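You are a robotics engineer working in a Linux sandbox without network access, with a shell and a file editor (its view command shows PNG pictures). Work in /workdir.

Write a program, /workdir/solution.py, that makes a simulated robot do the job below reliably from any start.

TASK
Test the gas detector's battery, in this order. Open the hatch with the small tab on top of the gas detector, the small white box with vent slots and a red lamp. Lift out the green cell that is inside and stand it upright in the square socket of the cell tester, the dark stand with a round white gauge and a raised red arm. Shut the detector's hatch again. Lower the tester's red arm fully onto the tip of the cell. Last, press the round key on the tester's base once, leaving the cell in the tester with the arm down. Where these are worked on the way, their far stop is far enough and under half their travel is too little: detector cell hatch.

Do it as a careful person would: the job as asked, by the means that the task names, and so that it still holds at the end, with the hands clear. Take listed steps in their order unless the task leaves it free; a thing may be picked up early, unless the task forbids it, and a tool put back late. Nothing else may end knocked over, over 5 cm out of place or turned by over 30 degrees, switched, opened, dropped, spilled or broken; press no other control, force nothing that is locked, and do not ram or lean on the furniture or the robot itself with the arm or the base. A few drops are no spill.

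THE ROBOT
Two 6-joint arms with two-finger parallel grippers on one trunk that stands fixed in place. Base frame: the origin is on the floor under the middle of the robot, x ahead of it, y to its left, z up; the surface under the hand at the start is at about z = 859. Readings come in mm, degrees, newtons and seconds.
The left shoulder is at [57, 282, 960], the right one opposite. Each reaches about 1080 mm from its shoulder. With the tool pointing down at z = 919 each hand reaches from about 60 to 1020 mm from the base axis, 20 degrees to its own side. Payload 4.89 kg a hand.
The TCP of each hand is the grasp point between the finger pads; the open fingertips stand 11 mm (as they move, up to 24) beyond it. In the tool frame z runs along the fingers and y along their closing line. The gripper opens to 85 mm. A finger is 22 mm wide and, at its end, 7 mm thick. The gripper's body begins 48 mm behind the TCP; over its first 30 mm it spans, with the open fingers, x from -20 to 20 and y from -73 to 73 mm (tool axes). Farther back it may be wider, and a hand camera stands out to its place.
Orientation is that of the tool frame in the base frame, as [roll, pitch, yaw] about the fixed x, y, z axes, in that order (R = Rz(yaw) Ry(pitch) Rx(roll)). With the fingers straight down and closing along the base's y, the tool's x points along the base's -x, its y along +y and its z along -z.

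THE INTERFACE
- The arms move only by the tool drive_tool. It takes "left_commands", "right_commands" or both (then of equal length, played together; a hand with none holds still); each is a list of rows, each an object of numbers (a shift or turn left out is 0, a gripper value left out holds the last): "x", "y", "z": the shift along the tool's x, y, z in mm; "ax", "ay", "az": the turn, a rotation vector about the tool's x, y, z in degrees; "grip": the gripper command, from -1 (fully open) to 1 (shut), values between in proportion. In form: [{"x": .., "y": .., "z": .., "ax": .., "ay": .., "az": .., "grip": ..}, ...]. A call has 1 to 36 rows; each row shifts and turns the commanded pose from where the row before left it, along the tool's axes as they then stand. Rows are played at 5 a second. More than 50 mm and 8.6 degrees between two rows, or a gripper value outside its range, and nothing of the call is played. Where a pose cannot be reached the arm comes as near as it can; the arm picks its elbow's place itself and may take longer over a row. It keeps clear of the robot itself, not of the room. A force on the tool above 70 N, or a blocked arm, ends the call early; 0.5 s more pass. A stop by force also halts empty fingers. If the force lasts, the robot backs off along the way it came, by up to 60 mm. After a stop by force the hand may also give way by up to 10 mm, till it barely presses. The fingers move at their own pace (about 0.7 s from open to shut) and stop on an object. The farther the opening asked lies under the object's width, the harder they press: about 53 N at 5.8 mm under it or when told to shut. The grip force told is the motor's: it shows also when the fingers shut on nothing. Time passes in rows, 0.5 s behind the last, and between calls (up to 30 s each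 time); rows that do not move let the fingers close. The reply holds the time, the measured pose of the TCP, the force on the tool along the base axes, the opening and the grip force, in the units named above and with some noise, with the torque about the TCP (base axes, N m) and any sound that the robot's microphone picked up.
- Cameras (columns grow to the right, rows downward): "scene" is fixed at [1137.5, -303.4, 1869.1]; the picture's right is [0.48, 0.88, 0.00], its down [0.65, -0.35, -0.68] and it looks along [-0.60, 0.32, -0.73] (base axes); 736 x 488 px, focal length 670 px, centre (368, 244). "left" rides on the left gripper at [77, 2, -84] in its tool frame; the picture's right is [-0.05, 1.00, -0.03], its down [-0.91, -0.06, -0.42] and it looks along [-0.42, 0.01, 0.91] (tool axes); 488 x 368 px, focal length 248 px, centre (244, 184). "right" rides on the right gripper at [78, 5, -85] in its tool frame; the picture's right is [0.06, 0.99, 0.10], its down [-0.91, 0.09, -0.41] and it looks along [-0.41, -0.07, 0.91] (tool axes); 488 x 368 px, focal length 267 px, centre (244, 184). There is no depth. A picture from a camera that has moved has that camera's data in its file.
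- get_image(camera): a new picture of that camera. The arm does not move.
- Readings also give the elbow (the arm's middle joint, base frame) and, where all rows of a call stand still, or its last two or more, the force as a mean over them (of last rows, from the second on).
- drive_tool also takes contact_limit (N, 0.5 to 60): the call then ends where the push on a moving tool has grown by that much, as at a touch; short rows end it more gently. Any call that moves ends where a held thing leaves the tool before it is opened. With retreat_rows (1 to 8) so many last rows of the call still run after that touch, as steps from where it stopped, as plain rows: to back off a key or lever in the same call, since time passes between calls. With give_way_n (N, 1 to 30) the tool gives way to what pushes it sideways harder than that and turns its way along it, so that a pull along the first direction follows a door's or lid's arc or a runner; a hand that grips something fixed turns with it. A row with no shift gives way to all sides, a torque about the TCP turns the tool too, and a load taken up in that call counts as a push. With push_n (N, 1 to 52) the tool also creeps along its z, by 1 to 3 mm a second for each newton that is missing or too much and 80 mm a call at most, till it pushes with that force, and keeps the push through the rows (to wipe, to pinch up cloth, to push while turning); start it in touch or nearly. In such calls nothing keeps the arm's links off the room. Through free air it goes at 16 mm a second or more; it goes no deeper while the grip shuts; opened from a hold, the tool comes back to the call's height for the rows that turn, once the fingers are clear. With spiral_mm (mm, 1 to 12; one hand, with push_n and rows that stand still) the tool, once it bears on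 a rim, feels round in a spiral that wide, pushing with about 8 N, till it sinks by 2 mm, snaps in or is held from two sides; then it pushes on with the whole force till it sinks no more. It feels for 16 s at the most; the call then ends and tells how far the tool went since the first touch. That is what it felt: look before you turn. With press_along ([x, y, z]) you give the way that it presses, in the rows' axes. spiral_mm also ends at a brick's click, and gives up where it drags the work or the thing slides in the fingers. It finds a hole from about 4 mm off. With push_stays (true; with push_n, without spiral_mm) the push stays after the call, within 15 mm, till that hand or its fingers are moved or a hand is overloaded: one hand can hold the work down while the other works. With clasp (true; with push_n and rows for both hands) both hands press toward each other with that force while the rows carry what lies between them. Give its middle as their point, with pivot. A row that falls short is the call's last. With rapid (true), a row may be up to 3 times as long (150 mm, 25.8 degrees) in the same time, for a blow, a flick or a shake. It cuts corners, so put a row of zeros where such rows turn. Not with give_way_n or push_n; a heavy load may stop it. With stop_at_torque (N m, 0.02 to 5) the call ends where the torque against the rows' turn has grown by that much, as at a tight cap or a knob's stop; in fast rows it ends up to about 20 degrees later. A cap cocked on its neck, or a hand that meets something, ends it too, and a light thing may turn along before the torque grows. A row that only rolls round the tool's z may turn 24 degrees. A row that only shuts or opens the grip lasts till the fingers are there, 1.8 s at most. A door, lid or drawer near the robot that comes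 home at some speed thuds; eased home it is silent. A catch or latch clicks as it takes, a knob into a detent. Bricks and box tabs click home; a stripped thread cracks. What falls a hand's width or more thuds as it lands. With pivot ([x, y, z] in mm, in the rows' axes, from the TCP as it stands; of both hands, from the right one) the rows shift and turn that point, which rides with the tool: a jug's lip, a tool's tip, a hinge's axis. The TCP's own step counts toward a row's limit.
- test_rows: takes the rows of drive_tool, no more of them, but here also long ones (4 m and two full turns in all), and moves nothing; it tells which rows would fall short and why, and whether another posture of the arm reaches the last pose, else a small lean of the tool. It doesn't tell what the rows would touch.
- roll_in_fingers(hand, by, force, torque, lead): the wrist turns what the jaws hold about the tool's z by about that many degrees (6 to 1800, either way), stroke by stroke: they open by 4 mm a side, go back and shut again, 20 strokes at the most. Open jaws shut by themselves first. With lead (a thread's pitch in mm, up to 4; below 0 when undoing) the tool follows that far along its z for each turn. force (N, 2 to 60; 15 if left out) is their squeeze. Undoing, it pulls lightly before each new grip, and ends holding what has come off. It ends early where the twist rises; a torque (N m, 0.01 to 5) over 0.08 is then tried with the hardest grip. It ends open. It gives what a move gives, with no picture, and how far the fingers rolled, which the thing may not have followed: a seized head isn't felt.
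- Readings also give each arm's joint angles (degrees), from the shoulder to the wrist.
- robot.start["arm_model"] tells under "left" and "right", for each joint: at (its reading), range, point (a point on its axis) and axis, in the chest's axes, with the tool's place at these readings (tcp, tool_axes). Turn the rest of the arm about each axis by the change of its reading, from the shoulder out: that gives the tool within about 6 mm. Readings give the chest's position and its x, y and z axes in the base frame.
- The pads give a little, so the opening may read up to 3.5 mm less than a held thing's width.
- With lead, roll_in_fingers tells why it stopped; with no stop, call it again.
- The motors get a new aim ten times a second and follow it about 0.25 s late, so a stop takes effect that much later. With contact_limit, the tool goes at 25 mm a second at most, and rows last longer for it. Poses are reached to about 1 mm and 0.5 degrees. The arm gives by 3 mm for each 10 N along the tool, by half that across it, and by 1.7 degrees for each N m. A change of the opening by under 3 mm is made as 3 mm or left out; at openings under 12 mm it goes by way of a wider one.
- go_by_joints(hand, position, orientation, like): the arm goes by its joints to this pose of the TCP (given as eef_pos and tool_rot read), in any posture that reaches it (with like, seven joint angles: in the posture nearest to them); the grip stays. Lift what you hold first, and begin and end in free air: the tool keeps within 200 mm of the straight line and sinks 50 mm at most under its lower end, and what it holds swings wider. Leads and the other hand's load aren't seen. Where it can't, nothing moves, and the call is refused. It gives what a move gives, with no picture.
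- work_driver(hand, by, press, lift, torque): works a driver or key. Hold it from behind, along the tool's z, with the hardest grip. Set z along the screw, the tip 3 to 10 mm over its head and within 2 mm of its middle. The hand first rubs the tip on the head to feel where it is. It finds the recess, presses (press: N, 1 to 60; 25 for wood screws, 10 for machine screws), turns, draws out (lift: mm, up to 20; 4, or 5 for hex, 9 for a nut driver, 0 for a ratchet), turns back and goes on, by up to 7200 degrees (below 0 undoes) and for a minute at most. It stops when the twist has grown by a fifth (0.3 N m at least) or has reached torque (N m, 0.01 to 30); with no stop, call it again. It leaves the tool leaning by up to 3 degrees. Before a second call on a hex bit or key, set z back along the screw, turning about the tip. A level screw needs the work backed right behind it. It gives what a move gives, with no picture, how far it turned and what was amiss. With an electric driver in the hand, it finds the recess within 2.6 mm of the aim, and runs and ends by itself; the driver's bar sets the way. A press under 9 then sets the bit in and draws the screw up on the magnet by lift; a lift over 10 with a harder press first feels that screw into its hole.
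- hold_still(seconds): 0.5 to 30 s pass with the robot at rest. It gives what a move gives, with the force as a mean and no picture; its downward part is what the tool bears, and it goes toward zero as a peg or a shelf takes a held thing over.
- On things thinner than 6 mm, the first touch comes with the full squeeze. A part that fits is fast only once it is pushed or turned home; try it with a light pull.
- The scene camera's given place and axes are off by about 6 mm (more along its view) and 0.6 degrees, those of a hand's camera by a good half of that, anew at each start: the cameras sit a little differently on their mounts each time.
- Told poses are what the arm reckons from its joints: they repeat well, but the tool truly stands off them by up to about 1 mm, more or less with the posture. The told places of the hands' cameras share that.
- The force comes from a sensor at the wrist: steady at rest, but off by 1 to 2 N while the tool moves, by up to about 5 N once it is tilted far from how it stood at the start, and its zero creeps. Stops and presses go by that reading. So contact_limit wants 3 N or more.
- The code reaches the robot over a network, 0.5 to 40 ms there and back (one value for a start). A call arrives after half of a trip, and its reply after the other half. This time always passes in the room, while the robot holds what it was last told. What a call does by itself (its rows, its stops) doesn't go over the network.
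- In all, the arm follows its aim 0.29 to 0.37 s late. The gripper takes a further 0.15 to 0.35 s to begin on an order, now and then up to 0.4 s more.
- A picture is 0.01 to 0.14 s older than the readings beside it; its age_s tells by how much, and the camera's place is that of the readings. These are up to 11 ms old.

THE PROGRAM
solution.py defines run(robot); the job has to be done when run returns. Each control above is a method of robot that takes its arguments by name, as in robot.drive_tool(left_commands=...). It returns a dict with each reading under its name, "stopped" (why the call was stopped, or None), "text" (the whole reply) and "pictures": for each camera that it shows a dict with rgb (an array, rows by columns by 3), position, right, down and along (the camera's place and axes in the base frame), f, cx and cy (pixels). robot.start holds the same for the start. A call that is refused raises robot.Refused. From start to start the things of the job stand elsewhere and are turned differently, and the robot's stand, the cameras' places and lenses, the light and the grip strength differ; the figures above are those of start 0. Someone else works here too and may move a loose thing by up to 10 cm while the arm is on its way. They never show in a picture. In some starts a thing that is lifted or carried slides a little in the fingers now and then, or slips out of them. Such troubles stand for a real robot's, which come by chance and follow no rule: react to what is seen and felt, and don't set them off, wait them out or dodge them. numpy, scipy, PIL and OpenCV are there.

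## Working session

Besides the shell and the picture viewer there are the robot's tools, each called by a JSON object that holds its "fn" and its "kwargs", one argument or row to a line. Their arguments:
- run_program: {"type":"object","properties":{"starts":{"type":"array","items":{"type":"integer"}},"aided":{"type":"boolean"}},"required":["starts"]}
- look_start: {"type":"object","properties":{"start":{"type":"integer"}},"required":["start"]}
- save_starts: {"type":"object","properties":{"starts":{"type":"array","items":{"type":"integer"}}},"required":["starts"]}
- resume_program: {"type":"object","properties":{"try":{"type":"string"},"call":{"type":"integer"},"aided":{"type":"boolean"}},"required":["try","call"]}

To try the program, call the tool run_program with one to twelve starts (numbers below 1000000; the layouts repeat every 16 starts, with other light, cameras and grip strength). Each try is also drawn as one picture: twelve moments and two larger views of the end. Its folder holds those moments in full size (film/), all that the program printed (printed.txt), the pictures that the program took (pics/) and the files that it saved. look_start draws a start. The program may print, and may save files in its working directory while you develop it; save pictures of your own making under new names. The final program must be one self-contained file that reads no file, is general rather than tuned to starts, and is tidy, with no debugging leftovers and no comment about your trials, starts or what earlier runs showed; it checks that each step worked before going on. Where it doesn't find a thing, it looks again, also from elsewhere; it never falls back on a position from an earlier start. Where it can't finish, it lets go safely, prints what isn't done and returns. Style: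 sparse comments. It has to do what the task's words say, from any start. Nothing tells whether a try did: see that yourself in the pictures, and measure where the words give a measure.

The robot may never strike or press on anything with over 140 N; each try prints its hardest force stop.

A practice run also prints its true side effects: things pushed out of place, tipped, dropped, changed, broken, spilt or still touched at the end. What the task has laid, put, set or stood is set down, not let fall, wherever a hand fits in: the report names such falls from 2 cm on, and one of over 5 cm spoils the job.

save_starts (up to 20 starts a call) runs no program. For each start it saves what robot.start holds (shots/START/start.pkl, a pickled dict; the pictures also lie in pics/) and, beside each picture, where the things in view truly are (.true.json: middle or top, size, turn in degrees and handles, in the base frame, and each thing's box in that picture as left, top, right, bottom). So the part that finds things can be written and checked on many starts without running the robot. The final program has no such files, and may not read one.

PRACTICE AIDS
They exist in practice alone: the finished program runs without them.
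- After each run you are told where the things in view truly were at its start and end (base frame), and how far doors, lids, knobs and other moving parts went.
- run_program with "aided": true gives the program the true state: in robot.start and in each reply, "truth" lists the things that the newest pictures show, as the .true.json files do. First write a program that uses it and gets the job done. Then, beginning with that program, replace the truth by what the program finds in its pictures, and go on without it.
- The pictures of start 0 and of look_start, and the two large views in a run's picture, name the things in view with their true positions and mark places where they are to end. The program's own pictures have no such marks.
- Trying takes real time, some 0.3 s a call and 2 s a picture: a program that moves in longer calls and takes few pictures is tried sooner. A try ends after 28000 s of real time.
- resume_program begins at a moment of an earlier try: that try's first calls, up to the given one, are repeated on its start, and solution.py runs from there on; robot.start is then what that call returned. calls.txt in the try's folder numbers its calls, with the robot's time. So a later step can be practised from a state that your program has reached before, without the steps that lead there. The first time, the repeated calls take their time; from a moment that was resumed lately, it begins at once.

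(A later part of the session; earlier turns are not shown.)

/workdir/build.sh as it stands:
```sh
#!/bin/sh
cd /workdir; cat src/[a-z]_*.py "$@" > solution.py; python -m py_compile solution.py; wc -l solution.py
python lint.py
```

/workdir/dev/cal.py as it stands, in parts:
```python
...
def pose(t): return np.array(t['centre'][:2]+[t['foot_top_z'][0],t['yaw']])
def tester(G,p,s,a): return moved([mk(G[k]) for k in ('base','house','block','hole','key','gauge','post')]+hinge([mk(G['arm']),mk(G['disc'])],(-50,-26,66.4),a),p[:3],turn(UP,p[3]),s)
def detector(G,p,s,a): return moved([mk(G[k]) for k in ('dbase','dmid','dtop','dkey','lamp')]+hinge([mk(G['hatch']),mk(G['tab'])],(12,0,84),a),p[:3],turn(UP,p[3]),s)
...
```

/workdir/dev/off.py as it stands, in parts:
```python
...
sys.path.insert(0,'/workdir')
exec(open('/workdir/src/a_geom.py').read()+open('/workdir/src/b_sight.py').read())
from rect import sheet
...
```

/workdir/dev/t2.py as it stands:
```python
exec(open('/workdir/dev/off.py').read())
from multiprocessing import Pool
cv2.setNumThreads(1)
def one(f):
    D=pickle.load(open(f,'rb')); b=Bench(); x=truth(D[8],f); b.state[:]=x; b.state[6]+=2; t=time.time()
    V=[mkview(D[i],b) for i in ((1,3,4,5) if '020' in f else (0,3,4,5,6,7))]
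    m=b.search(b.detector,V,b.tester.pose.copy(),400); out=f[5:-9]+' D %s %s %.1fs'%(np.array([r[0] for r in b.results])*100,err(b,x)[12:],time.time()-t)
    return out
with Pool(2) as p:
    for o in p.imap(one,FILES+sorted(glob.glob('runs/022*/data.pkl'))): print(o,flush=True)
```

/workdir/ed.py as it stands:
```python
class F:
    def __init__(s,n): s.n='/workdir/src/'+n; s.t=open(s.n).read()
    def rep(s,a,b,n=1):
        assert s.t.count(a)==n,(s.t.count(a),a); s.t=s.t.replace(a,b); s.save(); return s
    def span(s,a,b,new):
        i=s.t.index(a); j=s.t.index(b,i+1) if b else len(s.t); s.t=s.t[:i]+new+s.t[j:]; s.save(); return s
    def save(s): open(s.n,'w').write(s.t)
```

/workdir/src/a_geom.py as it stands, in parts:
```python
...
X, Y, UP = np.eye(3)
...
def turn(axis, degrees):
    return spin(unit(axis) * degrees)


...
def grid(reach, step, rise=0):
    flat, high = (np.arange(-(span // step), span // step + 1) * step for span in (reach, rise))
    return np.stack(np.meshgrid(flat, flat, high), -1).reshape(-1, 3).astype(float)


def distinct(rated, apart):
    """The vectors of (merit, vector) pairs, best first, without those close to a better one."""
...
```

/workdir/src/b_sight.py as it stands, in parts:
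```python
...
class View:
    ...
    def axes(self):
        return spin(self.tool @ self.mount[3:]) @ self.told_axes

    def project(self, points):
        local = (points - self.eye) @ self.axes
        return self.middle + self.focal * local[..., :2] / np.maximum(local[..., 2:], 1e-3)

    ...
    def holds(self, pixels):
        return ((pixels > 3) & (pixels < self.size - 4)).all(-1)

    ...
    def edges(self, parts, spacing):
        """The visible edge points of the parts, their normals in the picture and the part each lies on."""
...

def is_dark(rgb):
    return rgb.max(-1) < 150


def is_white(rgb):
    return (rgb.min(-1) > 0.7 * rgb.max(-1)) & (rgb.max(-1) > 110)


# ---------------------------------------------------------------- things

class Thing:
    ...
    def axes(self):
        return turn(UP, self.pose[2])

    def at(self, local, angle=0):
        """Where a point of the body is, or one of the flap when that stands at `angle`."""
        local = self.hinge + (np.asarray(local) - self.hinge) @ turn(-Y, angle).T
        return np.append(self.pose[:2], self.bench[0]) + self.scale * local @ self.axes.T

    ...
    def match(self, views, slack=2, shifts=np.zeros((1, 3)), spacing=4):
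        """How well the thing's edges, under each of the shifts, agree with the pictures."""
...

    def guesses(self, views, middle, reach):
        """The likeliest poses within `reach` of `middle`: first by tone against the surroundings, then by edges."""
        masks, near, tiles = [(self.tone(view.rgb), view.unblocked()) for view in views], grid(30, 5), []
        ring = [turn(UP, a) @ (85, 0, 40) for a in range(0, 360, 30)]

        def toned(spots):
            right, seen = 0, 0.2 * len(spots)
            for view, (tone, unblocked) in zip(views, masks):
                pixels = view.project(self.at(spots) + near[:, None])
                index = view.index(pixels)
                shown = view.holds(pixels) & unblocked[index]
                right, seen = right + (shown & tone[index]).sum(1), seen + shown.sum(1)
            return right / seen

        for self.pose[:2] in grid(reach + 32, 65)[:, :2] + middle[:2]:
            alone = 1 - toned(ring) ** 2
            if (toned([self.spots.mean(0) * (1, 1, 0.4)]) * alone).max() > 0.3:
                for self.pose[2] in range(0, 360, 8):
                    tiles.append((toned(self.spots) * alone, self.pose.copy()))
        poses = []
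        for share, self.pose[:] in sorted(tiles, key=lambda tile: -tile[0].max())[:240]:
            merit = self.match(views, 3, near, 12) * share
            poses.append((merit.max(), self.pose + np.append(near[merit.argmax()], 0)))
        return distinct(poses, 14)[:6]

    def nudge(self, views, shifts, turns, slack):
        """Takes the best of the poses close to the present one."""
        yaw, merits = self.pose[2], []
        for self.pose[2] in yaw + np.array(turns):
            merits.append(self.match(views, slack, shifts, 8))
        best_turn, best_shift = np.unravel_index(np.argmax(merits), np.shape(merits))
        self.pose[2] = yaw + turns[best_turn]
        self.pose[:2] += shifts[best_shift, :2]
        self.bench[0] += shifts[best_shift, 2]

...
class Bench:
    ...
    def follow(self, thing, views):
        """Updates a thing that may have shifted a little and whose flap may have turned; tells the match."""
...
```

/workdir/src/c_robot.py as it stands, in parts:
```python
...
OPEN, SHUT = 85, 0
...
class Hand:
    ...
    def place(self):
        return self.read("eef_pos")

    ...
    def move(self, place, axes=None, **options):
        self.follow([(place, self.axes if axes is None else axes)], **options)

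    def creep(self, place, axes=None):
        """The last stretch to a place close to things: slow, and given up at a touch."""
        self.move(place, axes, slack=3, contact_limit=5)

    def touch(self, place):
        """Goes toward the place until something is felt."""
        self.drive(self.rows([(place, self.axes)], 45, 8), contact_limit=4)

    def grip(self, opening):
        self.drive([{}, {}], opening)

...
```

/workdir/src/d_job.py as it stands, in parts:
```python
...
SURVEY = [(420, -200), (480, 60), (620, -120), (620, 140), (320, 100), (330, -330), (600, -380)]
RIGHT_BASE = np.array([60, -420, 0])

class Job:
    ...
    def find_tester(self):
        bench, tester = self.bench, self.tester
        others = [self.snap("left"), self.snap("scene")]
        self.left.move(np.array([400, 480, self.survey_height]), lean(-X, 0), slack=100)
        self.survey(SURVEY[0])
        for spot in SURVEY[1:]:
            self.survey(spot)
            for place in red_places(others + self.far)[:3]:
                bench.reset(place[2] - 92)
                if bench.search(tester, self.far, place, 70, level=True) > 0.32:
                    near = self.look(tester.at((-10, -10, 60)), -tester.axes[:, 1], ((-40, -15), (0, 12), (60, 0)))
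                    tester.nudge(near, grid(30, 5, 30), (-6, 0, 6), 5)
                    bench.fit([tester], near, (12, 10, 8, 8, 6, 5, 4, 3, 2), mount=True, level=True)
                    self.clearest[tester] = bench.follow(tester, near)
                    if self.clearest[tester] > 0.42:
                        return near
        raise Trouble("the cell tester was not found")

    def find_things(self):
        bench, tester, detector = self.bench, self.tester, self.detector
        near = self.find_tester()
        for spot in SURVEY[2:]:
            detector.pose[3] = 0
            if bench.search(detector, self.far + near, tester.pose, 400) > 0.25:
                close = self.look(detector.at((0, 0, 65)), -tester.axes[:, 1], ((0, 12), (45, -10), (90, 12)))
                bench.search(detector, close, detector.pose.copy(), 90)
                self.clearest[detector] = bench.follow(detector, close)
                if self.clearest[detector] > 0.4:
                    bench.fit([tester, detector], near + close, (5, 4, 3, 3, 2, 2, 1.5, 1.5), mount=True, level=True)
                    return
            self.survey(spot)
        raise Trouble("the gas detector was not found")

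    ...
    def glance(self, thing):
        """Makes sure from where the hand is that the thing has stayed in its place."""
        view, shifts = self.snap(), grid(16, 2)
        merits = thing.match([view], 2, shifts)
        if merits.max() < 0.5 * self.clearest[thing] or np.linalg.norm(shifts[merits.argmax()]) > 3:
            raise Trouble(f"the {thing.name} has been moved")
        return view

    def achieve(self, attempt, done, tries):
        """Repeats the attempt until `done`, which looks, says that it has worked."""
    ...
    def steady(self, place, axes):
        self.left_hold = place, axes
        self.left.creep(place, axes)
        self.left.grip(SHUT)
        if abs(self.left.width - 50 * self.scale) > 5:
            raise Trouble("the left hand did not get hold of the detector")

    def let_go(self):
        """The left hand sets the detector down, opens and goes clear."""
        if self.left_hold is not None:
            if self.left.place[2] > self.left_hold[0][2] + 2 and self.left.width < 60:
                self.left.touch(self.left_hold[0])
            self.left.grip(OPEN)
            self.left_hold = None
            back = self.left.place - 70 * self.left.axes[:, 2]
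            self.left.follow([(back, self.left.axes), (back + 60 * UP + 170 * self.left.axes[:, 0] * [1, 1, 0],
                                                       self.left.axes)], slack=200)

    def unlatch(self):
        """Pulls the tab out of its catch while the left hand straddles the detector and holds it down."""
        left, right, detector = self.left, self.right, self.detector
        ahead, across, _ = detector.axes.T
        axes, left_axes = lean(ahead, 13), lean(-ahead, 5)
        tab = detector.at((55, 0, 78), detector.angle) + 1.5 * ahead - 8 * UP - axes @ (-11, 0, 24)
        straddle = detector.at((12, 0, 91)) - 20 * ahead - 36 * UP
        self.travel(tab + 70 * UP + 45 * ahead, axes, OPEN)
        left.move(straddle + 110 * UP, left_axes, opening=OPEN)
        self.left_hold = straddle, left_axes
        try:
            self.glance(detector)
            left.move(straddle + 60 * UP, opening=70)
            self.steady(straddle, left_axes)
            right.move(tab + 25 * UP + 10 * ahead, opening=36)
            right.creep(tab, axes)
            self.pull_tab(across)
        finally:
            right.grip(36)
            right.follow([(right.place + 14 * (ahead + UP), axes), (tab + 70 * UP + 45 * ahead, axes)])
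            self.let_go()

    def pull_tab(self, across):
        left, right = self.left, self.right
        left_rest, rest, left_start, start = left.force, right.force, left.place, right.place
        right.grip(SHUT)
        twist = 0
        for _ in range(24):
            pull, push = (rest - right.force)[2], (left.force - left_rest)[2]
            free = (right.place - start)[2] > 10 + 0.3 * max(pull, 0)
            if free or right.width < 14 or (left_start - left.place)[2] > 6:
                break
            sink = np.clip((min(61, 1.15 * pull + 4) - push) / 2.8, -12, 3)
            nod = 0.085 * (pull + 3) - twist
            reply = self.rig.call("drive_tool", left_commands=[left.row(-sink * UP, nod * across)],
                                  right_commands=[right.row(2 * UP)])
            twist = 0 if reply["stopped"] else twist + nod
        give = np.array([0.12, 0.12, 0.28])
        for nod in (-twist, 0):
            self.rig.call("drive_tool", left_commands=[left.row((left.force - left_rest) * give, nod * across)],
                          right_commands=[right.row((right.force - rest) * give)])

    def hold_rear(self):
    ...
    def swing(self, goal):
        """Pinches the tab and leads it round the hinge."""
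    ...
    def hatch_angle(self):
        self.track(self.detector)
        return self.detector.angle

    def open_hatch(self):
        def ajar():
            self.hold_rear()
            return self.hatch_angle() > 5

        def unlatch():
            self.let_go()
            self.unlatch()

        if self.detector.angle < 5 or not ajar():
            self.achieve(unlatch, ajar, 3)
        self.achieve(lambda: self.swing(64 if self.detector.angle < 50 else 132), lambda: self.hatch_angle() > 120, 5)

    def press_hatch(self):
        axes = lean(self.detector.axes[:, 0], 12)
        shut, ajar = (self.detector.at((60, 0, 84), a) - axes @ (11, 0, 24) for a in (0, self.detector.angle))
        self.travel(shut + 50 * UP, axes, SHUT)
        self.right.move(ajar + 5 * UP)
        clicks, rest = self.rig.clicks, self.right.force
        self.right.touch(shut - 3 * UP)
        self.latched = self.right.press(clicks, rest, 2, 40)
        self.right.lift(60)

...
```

```bash
cd /workdir && python - <<'E'
from ed import F
f=F('b_sight.py')
f.span('    def guesses(','    def nudge(','''    def guesses(self, views, middle, reach):
        """The likeliest poses within `reach` of `middle`: first by tone against the surroundings, then by edges."""
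        masks, near, tiles = [(self.tone(view.rgb), view.unblocked()) for view in views], grid(30, 5), []
        ring = [turn(UP, a) @ (90, 0, 40) for a in range(0, 360, 30)]

        def mean_tone(spots):
            total = seen = 0
            for view, (tone, unblocked) in zip(views, masks):
                pixels = view.project(self.at(spots) + near[:, None])
                index = view.index(pixels)
                shown = view.holds(pixels) & unblocked[index]
                total, seen = total + (shown * tone[index]).mean(1), seen + shown.mean(1)
            return total / (seen + 0.01), np.minimum(seen, 1)

        def contrast(spots):
            inside, seen = mean_tone(spots)
            return (inside - around) * seen

        for self.pose[:2] in grid(reach + 32, 65)[:, :2] + middle[:2]:
            around, _ = mean_tone(ring)
            if contrast([(0, 0, 14), (0, 0, 30)]).max() > 15:
                for self.pose[2] in range(0, 360, 8):
                    tiles.append((contrast(self.spots), self.pose.copy()))
        poses = []
        for stands_out, self.pose[:] in sorted(tiles, key=lambda tile: -tile[0].max())[:max(reach, 150)]:
            merit = self.match(views, 3, near, 12) * np.clip(stands_out / 40, 0, 1)
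            poses.append((merit.max(), self.pose + np.append(near[merit.argmax()], 0)))
        return distinct(poses, 14)[:6]

''')
f.span('def is_dark','# ---------------------------------------------------------------- things','''def darkness(rgb):
    return 255 - rgb.max(-1)


def whiteness(rgb):
    return 2 * rgb.min(-1) - rgb.max(-1)


''').rep('is_dark','darkness').rep('is_white','whiteness')
f=F('d_job.py')
f.rep('''        near = self.find_tester()
''','''        near, close = self.find_tester(), []
''').rep("self.far + near, tester.pose","self.far + near + close, tester.pose")
f.span('    def let_go(','    def unlatch(','''    def let_go(self, park=True):
        """The left hand sets the detector down, opens and goes clear."""
        left = self.left
        if self.left_hold is not None:
            if left.place[2] > self.left_hold[2] + 2 and left.width < 60:
                left.touch(self.left_hold)
            left.grip(OPEN)
            self.left_hold = None
            left.move(left.place - 75 * left.axes[:, 2], slack=np.inf)
        if park:
            height = max(self.bench.level[0] + 200, left.place[2])
            left.follow([(np.append(spot, height), left.axes) for spot in (left.place[:2], PARKED)], slack=np.inf)

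''')
f.rep("        self.left_hold = place, axes\n","        self.left_hold = place\n").rep("        self.left_hold = straddle, left_axes\n","")
f.rep("np.array([400, 480, self.survey_height])","np.append(PARKED, self.survey_height)").rep("RIGHT_BASE = ","PARKED = (400, 480)\nRIGHT_BASE = ")
f.span("        try:\n            self.glance(detector)","    def pull_tab",'''        self.glance(detector)
        left.move(straddle + 60 * UP, opening=70)
        self.steady(straddle, left_axes)
        right.move(tab + 25 * UP + 10 * ahead, opening=36)
        right.creep(tab, axes)
        self.pull_tab(across)
        right.grip(36)
        right.follow([(right.place + 14 * (ahead + UP), axes), (tab + 70 * UP + 45 * ahead, axes)])
        self.let_go(park=False)
        self.hold_rear()

''')
f.span("    def open_hatch(","    def press_hatch",'''    def open_hatch(self):
        def attempt():
            if self.detector.angle > 5 and self.left_hold is not None:
                self.swing(64 if self.detector.angle < 50 else 132)
                return
            try:
                if self.detector.angle > 5:
                    self.hold_rear()
                else:
                    self.unlatch()
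            except Trouble:
                self.let_go()
                raise

        self.achieve(attempt, lambda: self.hatch_angle() > 120, 7)

''')
f.rep("        left.move(straddle + 110 * UP, left_axes, opening=OPEN)\n","        if self.left_hold is not None:\n            self.let_go()\n        left.move(straddle + 110 * UP, left_axes)\n")
E
OMP_NUM_THREADS=1 python dev/t2.py; ./build.sh dev/wrap.py
```

```text
020_start101 D [47.  40.5  3.6 36.4 24.7 23.3] [ 0.3 -2.6  0.3 -1.1] 10.1s
020_start102 D [41.2 47.7 33.3 43.7 37.4 29.5] [ 0.7 -2.5 -1.1 -2. ] 10.4s
020_start103 D [55.2 26.2 28.5 21.3 50.9 18.7] [ 0.4 -1.5 -0.1 -1.7] 10.1s
020_start104 D [53.  49.9 45.7 43.7 30.9 35.6] [-0.7 -1.6  0.4 -3.1] 9.7s
020_start106 D [51.5 36.3 46.6 19.3 32.3 38.7] [ 0.2 -0.8 -0.  -2.4] 10.4s
020_start107 D [48.  45.7 30.1 29.1 31.2 31.9] [-0.4 -2.5  0.1 -2.7] 10.2s
020_start109 D [45.1 50.2 38.1 30.1 28.6 30.2] [ 0.1 -1.2  0.1 -2. ] 10.5s
020_start110 D [55.3 50.3 27.5 26.3 25.6 32.9] [-0.1 -1.   0.1 -2.3] 10.4s
020_start111 D [52.6 48.9 43.4 24.3 21.5 37.1] [-0.1 -2.  -0.7 -2. ] 9.6s
020_start96 D [57.8 48.9 29.7 35.6 48.9 32. ] [ 0.5 -2.2  0.8 -1.7] 10.0s
020_start97 D [44.9 32.7  8.9 31.7 39.2 29.3] [-0.2 -1.7 -0.2 -1.3] 10.0s
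020_start98 D [51.9 26.7 28.8 31.3 25.9 37.2] [-0.7 -1.5  0.2 -2.6] 9.7s
022_start128 D [46.3 37.7 29.4 17.5 20.8 10.4] [-1.5 -6.2 -1.1  0.5] 14.1s
022_start135 D [48.9 45.2 29.5 30.8 25.6 21.6] [ 0.4 -5.1  1.  -3.9] 15.8s
992 solution.py
unused globals {'sys', 'gap', 'CELL_LENGTH'}
unused methods [] unread attrs {'merits', 'results'}
long []
```

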